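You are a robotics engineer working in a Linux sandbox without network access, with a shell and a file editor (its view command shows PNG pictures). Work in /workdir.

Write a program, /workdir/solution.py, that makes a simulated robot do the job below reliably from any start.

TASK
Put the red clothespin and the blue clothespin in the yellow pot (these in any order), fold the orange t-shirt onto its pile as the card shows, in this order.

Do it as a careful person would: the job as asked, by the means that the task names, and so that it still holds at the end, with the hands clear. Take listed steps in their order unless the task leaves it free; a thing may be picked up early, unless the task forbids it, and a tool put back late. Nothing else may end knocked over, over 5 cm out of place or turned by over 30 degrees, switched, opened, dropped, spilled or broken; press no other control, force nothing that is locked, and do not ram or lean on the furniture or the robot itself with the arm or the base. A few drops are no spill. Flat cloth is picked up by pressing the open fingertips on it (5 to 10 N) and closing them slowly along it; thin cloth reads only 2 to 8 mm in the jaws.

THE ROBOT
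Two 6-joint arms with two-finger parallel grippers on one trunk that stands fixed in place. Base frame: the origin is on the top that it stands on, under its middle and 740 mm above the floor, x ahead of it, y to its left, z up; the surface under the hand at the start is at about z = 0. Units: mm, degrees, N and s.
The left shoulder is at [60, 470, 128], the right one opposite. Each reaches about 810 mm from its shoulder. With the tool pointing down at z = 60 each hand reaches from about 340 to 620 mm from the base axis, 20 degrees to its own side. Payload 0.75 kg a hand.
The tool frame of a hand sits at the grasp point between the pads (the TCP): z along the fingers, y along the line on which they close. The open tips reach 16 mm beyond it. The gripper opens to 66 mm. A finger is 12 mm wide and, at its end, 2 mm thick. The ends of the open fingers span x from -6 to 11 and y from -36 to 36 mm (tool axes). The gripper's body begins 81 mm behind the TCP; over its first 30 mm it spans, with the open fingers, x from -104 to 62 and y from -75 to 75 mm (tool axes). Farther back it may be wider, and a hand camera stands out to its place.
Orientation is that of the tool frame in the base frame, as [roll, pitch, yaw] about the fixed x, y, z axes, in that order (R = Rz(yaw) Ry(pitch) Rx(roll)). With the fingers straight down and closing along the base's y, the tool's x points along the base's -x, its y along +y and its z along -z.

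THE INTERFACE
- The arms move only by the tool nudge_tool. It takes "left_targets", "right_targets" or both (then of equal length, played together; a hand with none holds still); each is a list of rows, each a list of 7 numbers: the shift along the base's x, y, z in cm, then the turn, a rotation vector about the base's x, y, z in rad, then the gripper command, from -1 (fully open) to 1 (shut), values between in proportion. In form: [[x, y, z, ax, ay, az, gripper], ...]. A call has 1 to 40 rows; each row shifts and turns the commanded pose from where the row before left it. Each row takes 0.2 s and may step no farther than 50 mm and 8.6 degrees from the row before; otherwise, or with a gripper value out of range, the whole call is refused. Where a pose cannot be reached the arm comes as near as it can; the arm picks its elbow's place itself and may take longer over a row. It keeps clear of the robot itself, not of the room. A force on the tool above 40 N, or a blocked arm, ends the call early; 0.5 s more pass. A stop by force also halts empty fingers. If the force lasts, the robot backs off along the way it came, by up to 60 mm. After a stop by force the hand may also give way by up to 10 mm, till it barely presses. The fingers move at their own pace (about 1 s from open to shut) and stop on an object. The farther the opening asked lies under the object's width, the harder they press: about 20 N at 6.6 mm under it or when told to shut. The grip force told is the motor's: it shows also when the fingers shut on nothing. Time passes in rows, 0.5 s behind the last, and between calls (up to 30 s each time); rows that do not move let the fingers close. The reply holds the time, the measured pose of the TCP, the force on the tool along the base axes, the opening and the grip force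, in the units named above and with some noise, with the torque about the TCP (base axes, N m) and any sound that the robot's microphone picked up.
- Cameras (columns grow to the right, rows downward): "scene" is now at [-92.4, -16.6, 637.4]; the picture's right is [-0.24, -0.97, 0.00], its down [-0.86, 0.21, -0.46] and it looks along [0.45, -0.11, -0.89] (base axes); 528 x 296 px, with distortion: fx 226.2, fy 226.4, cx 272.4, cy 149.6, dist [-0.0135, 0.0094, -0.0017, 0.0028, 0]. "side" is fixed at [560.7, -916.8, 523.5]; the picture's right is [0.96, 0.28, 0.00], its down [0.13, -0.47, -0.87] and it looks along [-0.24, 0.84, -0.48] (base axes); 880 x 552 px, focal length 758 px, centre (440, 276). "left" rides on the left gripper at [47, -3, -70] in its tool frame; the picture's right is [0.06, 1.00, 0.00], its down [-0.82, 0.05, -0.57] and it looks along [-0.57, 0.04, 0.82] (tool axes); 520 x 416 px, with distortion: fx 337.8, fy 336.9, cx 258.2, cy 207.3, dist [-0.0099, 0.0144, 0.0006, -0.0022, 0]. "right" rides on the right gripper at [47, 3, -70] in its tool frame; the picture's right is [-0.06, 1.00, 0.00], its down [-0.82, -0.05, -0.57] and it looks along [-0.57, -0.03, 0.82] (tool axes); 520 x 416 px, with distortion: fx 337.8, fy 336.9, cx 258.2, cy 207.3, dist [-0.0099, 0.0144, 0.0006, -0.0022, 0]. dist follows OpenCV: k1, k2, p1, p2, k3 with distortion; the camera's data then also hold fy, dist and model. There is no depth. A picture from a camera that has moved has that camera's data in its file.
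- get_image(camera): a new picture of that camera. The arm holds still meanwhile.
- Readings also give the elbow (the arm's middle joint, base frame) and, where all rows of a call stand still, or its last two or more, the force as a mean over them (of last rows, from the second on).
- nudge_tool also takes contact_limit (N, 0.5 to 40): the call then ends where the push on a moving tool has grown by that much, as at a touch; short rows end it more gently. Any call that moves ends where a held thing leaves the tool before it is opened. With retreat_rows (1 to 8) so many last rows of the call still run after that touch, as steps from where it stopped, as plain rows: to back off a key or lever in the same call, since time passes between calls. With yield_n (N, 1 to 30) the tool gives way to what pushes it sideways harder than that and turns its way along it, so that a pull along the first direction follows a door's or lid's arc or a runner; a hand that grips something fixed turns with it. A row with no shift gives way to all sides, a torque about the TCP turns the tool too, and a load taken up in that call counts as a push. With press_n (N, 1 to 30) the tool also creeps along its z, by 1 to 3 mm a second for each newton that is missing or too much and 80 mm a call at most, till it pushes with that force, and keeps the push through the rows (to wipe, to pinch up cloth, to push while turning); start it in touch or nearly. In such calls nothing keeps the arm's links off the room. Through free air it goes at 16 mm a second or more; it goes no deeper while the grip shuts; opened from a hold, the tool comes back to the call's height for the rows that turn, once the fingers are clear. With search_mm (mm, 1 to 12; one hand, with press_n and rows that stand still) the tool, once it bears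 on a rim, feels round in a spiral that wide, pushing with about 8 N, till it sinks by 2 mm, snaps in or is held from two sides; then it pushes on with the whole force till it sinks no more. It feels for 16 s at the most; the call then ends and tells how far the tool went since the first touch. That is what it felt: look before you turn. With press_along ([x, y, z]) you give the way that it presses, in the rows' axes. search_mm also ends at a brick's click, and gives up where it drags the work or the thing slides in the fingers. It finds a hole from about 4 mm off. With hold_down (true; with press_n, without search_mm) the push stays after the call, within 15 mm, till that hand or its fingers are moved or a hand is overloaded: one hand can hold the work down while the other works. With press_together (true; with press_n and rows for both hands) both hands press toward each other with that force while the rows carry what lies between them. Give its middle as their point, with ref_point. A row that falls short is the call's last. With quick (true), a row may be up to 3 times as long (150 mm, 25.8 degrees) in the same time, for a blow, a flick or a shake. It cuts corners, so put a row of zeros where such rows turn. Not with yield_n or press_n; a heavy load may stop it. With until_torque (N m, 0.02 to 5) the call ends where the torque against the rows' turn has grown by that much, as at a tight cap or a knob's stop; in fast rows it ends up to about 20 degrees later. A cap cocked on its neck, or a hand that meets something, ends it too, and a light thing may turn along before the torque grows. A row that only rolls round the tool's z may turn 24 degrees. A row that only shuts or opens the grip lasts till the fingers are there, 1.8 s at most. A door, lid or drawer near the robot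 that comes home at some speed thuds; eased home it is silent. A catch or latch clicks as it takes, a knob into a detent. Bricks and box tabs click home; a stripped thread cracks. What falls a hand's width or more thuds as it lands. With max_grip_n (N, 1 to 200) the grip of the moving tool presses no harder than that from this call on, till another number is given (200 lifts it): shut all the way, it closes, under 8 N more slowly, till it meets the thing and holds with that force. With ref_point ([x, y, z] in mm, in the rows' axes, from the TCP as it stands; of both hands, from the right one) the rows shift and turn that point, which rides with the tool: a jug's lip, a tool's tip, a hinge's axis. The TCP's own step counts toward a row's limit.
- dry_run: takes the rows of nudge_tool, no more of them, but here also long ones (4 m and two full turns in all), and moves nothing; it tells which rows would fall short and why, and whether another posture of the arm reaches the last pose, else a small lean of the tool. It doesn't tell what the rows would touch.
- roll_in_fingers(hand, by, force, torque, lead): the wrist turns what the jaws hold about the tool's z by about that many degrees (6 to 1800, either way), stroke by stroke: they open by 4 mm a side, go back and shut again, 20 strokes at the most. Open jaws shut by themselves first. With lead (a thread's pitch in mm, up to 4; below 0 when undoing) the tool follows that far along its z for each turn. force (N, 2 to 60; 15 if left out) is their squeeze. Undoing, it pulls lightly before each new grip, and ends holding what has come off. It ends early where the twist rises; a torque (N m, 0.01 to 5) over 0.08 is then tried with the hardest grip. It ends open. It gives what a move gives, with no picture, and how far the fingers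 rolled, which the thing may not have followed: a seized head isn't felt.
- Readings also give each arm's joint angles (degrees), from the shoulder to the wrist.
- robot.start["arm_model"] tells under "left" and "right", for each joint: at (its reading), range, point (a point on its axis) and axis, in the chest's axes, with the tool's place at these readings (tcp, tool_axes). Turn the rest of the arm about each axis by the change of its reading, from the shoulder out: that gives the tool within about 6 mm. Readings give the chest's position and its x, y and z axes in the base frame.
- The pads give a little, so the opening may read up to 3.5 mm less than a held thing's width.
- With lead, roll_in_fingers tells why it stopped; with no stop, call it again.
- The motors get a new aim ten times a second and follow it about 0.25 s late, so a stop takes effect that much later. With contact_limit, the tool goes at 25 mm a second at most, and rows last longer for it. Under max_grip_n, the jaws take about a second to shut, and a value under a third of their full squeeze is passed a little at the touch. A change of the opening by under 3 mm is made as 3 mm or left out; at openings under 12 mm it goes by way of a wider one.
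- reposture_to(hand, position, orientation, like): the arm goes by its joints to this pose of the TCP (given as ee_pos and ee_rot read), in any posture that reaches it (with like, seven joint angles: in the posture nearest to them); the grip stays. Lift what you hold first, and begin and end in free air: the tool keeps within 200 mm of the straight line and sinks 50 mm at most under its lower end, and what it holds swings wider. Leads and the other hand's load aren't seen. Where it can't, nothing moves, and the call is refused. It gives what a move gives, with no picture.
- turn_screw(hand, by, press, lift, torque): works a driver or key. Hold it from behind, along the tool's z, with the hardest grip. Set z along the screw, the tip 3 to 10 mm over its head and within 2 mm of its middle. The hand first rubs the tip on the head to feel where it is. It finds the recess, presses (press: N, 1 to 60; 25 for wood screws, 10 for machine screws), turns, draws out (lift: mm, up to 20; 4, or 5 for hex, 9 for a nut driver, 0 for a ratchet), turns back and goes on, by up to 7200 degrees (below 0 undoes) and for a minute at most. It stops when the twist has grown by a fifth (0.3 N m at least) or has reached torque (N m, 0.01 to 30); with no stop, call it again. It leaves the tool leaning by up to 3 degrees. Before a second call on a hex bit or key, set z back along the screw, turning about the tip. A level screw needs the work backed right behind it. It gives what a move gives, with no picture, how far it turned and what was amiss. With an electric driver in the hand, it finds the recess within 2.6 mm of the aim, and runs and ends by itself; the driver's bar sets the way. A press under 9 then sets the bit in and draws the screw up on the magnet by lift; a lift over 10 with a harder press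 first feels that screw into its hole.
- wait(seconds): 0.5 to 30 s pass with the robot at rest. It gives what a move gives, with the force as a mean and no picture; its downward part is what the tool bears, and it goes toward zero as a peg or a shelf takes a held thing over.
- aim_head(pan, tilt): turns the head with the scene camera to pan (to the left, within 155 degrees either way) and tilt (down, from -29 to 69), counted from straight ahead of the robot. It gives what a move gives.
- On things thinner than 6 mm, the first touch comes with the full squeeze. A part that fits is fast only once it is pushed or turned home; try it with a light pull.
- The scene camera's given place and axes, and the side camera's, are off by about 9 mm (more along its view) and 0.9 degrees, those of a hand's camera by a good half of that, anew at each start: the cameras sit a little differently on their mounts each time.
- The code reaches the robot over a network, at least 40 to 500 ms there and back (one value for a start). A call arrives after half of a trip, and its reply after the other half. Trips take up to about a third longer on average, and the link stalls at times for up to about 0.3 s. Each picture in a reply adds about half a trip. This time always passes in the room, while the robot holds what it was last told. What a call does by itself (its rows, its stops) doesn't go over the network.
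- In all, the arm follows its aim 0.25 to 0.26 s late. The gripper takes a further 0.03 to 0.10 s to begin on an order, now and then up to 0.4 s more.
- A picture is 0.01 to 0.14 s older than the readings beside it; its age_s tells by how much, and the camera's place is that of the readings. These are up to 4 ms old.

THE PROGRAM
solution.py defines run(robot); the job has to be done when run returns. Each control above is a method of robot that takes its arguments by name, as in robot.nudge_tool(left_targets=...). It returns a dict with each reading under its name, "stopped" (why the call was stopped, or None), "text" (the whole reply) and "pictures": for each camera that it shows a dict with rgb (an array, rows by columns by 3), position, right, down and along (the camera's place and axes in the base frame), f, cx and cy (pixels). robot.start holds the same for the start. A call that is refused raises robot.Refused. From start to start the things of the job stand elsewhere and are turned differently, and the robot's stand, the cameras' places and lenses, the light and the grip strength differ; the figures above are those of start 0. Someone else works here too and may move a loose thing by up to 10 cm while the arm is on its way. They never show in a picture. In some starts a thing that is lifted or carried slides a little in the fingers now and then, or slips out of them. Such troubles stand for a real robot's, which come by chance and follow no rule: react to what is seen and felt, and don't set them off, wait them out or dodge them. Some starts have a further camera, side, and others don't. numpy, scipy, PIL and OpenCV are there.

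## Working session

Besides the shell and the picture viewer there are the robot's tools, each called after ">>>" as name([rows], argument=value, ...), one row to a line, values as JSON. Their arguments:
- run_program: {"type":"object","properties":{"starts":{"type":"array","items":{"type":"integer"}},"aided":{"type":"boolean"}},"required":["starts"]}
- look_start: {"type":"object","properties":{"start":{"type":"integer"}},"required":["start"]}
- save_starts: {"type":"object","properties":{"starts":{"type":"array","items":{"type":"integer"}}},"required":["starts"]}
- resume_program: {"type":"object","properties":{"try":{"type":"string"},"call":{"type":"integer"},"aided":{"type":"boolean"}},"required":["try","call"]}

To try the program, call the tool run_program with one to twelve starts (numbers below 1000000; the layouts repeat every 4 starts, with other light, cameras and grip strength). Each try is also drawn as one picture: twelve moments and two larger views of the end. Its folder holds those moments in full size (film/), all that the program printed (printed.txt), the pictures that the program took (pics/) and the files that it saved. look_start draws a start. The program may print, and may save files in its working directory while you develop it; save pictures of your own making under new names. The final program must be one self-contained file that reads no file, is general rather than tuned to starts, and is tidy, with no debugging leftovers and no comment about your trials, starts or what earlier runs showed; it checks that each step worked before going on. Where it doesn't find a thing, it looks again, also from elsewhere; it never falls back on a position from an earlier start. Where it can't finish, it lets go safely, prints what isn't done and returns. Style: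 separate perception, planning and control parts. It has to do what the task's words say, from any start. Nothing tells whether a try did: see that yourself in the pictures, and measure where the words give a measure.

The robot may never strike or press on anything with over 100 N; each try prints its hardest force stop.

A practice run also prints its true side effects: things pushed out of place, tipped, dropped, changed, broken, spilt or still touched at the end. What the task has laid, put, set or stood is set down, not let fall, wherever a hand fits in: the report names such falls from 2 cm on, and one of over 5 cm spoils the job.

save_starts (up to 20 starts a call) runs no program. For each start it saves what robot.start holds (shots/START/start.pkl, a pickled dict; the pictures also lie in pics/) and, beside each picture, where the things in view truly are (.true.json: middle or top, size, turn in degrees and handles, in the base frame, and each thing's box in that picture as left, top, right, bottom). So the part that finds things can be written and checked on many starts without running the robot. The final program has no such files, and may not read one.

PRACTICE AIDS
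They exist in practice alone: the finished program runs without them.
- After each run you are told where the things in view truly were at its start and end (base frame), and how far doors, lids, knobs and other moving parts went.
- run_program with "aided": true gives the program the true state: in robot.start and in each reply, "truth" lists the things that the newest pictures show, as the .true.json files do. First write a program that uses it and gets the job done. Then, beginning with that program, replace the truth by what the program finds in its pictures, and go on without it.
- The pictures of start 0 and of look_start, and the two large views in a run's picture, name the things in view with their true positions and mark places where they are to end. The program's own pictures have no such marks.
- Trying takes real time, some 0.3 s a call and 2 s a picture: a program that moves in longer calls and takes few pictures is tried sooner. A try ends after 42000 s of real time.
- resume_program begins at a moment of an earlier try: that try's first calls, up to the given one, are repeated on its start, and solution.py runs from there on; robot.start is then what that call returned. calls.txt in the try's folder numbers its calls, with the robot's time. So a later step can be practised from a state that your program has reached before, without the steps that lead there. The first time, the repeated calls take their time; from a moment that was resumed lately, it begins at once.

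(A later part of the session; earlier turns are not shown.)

```bash
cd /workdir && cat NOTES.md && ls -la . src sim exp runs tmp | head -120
```

```text
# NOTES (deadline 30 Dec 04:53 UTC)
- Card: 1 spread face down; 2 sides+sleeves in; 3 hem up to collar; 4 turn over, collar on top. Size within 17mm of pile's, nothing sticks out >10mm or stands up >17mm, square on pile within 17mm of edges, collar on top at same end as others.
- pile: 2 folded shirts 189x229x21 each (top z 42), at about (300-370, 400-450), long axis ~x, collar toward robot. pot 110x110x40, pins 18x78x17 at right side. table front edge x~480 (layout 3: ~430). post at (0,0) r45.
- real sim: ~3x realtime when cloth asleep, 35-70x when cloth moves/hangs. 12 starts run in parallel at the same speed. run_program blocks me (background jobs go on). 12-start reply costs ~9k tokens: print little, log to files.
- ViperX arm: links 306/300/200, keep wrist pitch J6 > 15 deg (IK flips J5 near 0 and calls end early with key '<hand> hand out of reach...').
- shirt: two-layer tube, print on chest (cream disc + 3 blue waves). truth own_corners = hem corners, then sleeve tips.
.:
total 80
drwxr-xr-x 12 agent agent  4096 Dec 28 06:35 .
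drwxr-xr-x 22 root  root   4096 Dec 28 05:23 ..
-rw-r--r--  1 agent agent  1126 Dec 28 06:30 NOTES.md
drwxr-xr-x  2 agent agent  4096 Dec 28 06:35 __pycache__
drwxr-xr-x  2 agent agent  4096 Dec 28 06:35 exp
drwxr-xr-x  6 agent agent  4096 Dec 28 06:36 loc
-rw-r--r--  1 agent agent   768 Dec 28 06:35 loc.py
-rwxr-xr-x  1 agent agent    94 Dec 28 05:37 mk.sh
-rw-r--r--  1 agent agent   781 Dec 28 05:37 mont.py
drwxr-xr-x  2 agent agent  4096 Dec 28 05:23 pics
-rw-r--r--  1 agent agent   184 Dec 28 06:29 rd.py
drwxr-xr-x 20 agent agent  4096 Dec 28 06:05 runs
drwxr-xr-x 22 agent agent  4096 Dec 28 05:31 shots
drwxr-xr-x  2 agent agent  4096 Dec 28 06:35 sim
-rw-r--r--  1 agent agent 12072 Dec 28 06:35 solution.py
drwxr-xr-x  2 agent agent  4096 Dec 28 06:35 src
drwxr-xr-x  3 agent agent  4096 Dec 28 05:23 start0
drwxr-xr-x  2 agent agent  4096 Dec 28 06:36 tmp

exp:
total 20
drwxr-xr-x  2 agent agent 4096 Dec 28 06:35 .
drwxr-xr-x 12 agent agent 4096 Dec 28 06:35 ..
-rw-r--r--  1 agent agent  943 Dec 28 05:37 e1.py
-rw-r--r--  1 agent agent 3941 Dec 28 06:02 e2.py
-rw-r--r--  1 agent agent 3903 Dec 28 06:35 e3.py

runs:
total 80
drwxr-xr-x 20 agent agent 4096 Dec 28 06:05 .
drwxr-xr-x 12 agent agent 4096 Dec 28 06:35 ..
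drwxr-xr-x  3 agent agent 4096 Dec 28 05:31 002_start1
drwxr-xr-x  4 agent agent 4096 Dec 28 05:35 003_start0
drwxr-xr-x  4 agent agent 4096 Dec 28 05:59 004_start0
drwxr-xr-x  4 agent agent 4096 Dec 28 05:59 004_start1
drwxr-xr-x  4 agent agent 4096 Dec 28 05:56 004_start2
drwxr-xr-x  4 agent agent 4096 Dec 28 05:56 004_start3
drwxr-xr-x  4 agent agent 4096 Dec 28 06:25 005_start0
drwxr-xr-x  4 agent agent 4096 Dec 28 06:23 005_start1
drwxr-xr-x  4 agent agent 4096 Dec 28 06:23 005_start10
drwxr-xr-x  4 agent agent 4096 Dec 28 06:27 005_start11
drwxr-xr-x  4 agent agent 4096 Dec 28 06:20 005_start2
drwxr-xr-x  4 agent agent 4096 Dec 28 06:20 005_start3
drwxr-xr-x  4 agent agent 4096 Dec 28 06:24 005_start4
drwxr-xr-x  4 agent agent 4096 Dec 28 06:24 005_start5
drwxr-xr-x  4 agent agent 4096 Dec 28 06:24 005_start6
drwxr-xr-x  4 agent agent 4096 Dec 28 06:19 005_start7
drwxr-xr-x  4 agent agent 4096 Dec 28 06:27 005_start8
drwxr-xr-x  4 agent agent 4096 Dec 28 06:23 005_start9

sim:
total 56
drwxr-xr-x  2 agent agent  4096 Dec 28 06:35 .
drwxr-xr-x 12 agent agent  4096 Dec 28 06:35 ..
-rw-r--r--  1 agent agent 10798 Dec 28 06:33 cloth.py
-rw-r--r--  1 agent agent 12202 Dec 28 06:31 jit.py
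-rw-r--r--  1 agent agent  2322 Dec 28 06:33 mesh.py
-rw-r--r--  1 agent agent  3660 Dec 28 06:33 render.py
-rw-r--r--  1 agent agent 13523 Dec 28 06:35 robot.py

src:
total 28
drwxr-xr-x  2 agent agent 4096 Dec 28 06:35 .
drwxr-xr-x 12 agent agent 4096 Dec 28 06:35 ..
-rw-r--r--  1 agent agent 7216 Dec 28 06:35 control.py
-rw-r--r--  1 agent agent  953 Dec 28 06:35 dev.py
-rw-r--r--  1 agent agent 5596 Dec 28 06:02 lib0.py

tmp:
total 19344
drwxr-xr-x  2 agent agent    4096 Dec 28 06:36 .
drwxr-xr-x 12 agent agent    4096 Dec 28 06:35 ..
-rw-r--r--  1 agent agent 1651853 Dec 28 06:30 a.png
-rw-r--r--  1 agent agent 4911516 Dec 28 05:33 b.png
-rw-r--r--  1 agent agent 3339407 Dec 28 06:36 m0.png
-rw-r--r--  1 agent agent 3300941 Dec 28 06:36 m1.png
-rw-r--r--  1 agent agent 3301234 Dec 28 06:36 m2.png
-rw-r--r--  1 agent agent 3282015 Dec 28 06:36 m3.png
```

```bash
cd /workdir && cat src/control.py src/dev.py exp/e3.py
```

```text
import math
from collections import namedtuple

import cv2
import numpy as np
from scipy.spatial.transform import Rotation

HANDS = ('left', 'right')
SIDE = {'left': 1., 'right': -1.}
OTHER = {'left': 'right', 'right': 'left'}
SHOULDER = {hand: np.array([60., 470. * SIDE[hand], 128.]) for hand in HANDS}
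UPPER_ARM, FOREARM, WRIST_TO_TCP = 306., 300., 200.
TIP = 16.           # the fingertips lie this far beyond the TCP
OPENING = 66.
ROW_TIME = 0.2
UP = np.array([0., 0., 1.])

Pose = namedtuple('Pose', 'at turn gap')


def unit(vector):
    vector = np.asarray(vector, float)
    return vector / max(np.linalg.norm(vector), 1e-9)


def heading(vector):
    return math.degrees(math.atan2(vector[1], vector[0]))


def compass(degrees):
    return np.array([math.cos(math.radians(degrees)), math.sin(math.radians(degrees))])


def wrap(degrees, period=360.):
    return (degrees + period / 2) % period - period / 2


def point(xy, z):
    return np.array([xy[0], xy[1], z], float)


def about(axis, degrees):
    return Rotation.from_rotvec(unit(axis) * math.radians(degrees)).as_matrix()


def orient(yaw=0., lean=0., toward=0.):
    """Fingers down and turned by yaw; then their tips swing by lean toward a compass heading."""
    return about(point(compass(toward - 90), 0), lean) @ about(UP, yaw) @ np.diag([-1., 1., -1.])


def bearing(hand, at):
    return heading(np.asarray(at)[:2] - SHOULDER[hand][:2])


def joints(hand, at, turn):
    """Elbow-up joint angles: base, shoulder, elbow, forearm roll, wrist pitch, tool roll."""
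    wrist = at - WRIST_TO_TCP * turn[:, 2] - SHOULDER[hand]
    span = np.linalg.norm(wrist)
    if not 150 < span < UPPER_ARM + FOREARM - 4:
        return None
    line = math.atan2(math.hypot(*wrist[:2]), wrist[2])
    upper = line - math.acos((UPPER_ARM ** 2 + span ** 2 - FOREARM ** 2) / (2 * UPPER_ARM * span))
    fore = line + math.acos((FOREARM ** 2 + span ** 2 - UPPER_ARM ** 2) / (2 * FOREARM * span))
    base = heading(wrist)
    along = point(compass(base) * math.sin(fore), math.cos(fore))
    across = point(compass(base + 90), 0)
    tool = turn[:, 2]
    pitch_axis = unit(np.cross(along, tool))
    shoulder = math.degrees(upper) - 11.3
    return np.array([base, shoulder, math.degrees(fore) - shoulder,
                     heading((tool @ np.cross(across, along), -tool @ across)),
                     math.degrees(math.acos(np.clip(along @ tool, -1, 1))),
                     heading((pitch_axis @ turn[:, 1], -pitch_axis @ turn[:, 0]))])


def slack(hand, at, turn):
    """Degrees left before a joint's end, a straight elbow or a straight wrist."""
    angles = joints(hand, np.asarray(at, float), turn)
    if angles is None:
        return -90.
    _, shoulder, elbow, roll, pitch, spin = angles
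    return min(70 - shoulder, shoulder + 100, elbow - 26, 170 - elbow, 160 - abs(roll),
               pitch - 14, 125 - pitch, 172 - abs(spin))


def upright(hand, at, yaw=0., lean=0., toward=None):
    """The most upright turn of the tool, leaning no less than asked, that reaches a point."""
    toward = bearing(hand, at) if toward is None else toward
    turns = [orient(yaw, tilt, toward) for tilt in np.arange(lean, 120., 2.)]
    for turn in turns:
        if slack(hand, at, turn) > 5:
            return turn
    return max(turns, key=lambda turn: slack(hand, at, turn))


class Trouble(Exception):
    """A step that did not work."""


class Arms:
    """Both arms and the head; keeps track of the commanded poses."""

    def __init__(self, robot):
        self.robot = robot
        self.reading = robot.start
        self.head = tuple(robot.start['head pan, tilt'])
        self.aim = {}
        for hand in HANDS:
            self.aim[hand] = Pose(self.at(hand), self.turn(hand), OPENING if self.gap(hand) > 55 else 0.)

    def at(self, hand):
        return np.array(self.reading[hand + '_ee_pos'], float)

    def turn(self, hand):
        return Rotation.from_euler('xyz', self.reading[hand + '_ee_rot'], degrees=True).as_matrix()

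    def gap(self, hand):
        return self.reading[hand + '_finger_gap']

    def call(self, name, **arguments):
        reply = getattr(self.robot, name)(**arguments)
        if 'left_ee_pos' in reply:
            self.reading = reply
        return reply

    def picture(self, camera):
        return self.call('get_image', camera=camera)['pictures'][camera]

    def face(self, pan, tilt):
        if max(abs(pan - self.head[0]), abs(tilt - self.head[1])) > 1:
            self.call('aim_head', pan=float(pan), tilt=float(tilt))
            self.head = (pan, tilt)

    def sample(self, ways, speed, spin):
        """Cuts way points into poses one row apart; the hands reach their way points together."""
        last = {hand: self.aim[hand] for hand in ways}
        poses = {hand: [] for hand in ways}
        for index in range(max(map(len, ways.values()))):
            legs, rows = {}, 1
            for hand, way in ways.items():
                goal = way[index] if index < len(way) else (None,) * 3
                goal = Pose(*(old if new is None else new for old, new in zip(last[hand], goal)))
                shift = np.asarray(goal.at, float) - last[hand].at
                twist = Rotation.from_matrix(goal.turn @ last[hand].turn.T).as_rotvec()
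                legs[hand] = shift, twist, goal.gap
                rows = max(rows, math.ceil(np.linalg.norm(shift) / (speed * ROW_TIME) - 1e-3),
                           math.ceil(math.degrees(np.linalg.norm(twist)) / (spin * ROW_TIME) - 1e-3))
            for hand, (shift, twist, gap) in legs.items():
                start = last[hand]
                for part in np.arange(1, rows + 1) / rows:
                    turn = Rotation.from_rotvec(twist * part).as_matrix() @ start.turn
                    poses[hand].append(Pose(start.at + shift * part, turn, gap))
                last[hand] = poses[hand][-1]
        return poses

    def move(self, ways, speed=240., spin=42., **options):
        """Moves along way points (at, turn, gap; None keeps a value). Tells whether all rows ran."""
        if speed > 245 or spin > 42.5:
            options['quick'] = True
        poses = self.sample(ways, speed, spin)
        for first in range(0, len(next(iter(poses.values()))), 40):
            if not self.play({hand: track[first:first + 40] for hand, track in poses.items()}, options):
                return False
        return True

    def play(self, poses, options):
        targets = {}
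        for hand, track in poses.items():
            targets[hand + '_targets'] = [
                [*((new.at - old.at) / 10).tolist(),
                 *Rotation.from_matrix(new.turn @ old.turn.T).as_rotvec().tolist(),
                 float(np.clip(1 - 2 * new.gap / OPENING, -1, 1))]
                for old, new in zip([self.aim[hand]] + track, track)]
        reply = self.call('nudge_tool', **targets, **options)
        whole = not reply['stopped'] and 'out of reach' not in reply['text']
        for hand, track in poses.items():
            self.aim[hand] = track[-1]
            if not whole or 'press_n' in options:
                self.aim[hand] = Pose(self.at(hand), self.turn(hand), track[-1].gap)
        return whole

# ---- development logging
import time as _time, pickle as _pickle, os as _os
_T0=_time.time(); _N=[0]; TRUTH={}
def log(*a):
    with open('log.txt','a') as f: print(*a,file=f)
_call=Arms.call
def _logged(self,name,**kw):
    r=_call(self,name,**kw); _N[0]+=1
    with open('calls.pkl','ab') as f: _pickle.dump((_N[0],_time.time()-_T0,name,kw,{k:v for k,v in r.items() if k!='pictures'},{h:tuple(p) for h,p in self.aim.items()}),f)
    for t in r.get('truth') or []: TRUTH[t['name']]=t
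    if r.get('stopped') or 'out of reach' in r['text']: log('  !! #%d'%_N[0],r.get('stopped'),[(k[:5],v) for k,v in r.items() if 'reach' in k])
    return r
Arms.call=_logged
def show(a,tag):
    o='%s #%d t=%.1f real=%.0f'%(tag,_N[0],a.reading['time_s'],_time.time()-_T0)
    for h in HANDS: o+=' | %s %s e%s F%s g%.1f'%(h[0],a.at(h).round().astype(int),(a.at(h)-a.aim[h].at).round().astype(int),np.round(a.reading[h+'_ft_force']).astype(int),a.gap(h))
    log(o)

def look(a,*cams):
    for c in cams: a.picture(c)
    t=TRUTH['orange t-shirt']; log('   truth',np.array(t['own_corners']+[t['neck']]).astype(int).tolist(),t['lies_open'],t['top_z']); return np.array(t['own_corners'])
def level(h,lean=90,roll=0):
    t=-90*SIDE[h]; R=orient(t,lean,t); return about(R[:,2],roll)@R
def park(h): return (np.array([210,430*SIDE[h],300]),orient(-20*SIDE[h]),66)
def air(a,h,idx,up=12):
    oc=look(a,'scene'); P=oc[idx]; R=level(h,85); s=SIDE[h]
    a.move({h:[((P[0],s*max(s*P[1]+150,190),P[2]+up),R,66)]},spin=60); show(a,'pre')
    P=look(a,h,'scene')[idx]; e=a.at(h)-a.aim[h].at
    a.move({h:[(P+[0,0,up]+R[:,2]*8-e*[1,0,1],R,66),(None,None,0)]}); show(a,'air'); a.picture(h)
    return a.gap(h)>.5
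def hang(a,h):
    o=OTHER[h]; s=SIDE[o]
    a.move({o:[(None,None,66),(a.aim[o].at+[0,s*150,0],None,None),((260,s*250,330),level(o,70),None)],h:[(None,)*3,(None,)*3,((310,-s*20,560),level(h,90),None),(None,)*3,(None,)*3]}); show(a,'hang')
def lay(a,half,x0,x1,L):
    P=lambda h,x,z,l: ((x,SIDE[h]*half,z),upright(h,(x,SIDE[h]*half,z),-90*SIDE[h],l,-75*SIDE[h]),None)
    a.move({h:[P(h,330,L+10,75),P(h,x0,L,75)] for h in HANDS},speed=200); show(a,'spread')
    a.face(0,38); look(a,'scene','side')
    a.move({h:[P(h,x0+(x1-x0)*s,30+(L-30)*(1-s)**1.25,75-40*s) for s in np.arange(1,7)/6] for h in HANDS},speed=200); show(a,'laid')
    a.face(0,58)
    a.move({h:[(None,None,30),(a.aim[h].at+[0,SIDE[h]*50,70],None,66),park(h)] for h in HANDS}); show(a,'free')
    return look(a,'scene','side')
def survey(a):
    for h in HANDS:
        for p in ((170,SIDE[h]*130,300),(330,SIDE[h]*90,200)):
            a.move({h:[(p,upright(h,p),66)]},speed=400); a.picture(h)
        a.move({h:[park(h)]},speed=400)
def pinch(a,pts,yaw,g0,f=7):
    a.move({h:[(point(p,z),upright(h,point(p,z),yaw[h]),g0) for z in (90,30)] for h,p in pts.items()}); show(a,'over')
    a.move({h:[(None,None,g0)]*4 for h in pts},press_n=f); show(a,'pressed')
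    for h in pts: a.picture(h)
    a.move({h:[(None,None,g0*(1-k/4)) for k in range(1,5)] for h in pts},press_n=f); show(a,'pinched')
    for h in pts: a.picture(h)
def run(robot):
    a=Arms(robot); k=getattr(robot,'start')['left_ee_pos'][0]*10; k=int(k)
    a.face(0,38); look(a,'scene')
    c=np.array(TRUTH['orange t-shirt']['centre'][:2]); c=c+[0,10]; R=upright('left',point(c,170),-70)
    a.move({'left':[(point(c,170),R,66),(point(c,55),upright('left',point(c,55),-70),66),(None,None,0)],'right':[((260,-300,330),level('right',50),66)]}); show(a,'grip')
    a.move({'left':[((300,60,330),level('left',60),0),((310,20,560),level('left'),0)]}); show(a,'lift')
    h='left'
    for it in range(6):
        oc=look(a,'scene'); top=a.at(h); d=np.linalg.norm(oc-top,axis=1); o=OTHER[h]
        held=int(d.argmin()); adj=[(1,2),(0,3),(0,),(1,)][held]
        if d[held]<60 and all(top[2]-oc[j,2]>200 for j in adj):
            j=max(adj,key=lambda j: SIDE[o]*oc[j,1]+(25 if j<2 else 0))
            if air(a,o,j): break
        elif air(a,o,int(np.argmin(np.maximum(oc[:,2],130)+[0,0,30,30]))): hang(a,o); h=o; continue
        a.move({o:[(a.aim[o].at+[0,SIDE[o]*150,0],None,66)]})
    W=np.linalg.norm(a.at('left')-a.at('right')); log('W',W)
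    oc=lay(a,float(np.clip(W,240,330))/2,470,90,440)
    survey(a)
    best=None
    for i,j in ((2,3),(0,1),(0,2),(1,3)):
        p,q=sorted((oc[i],oc[j]),key=lambda v:-v[1])
        if max(p[0],q[0])<470 and p[1]-q[1]>200 and p[1]>0>q[1] and (best is None or p[0]+q[0]>best[0][0]+best[1][0]): best=p,q
    if best is None: return
    c=np.array(TRUTH['orange t-shirt']['centre'])
    pts={h:(p+unit(c-p)*32)[:2] for h,p in zip(HANDS,best)}
    pinch(a,pts,{h:-90*SIDE[h] for h in HANDS},(50,36,24)[k%3])
    W=np.linalg.norm(a.at('left')-a.at('right')); log('W',W,k%3)
    a.move({h:[((330,a.at(h)[1],250),level(h,45),0)] for h in HANDS}); show(a,'up')
    lay(a,W/2+8,470,90,420); survey(a)
```

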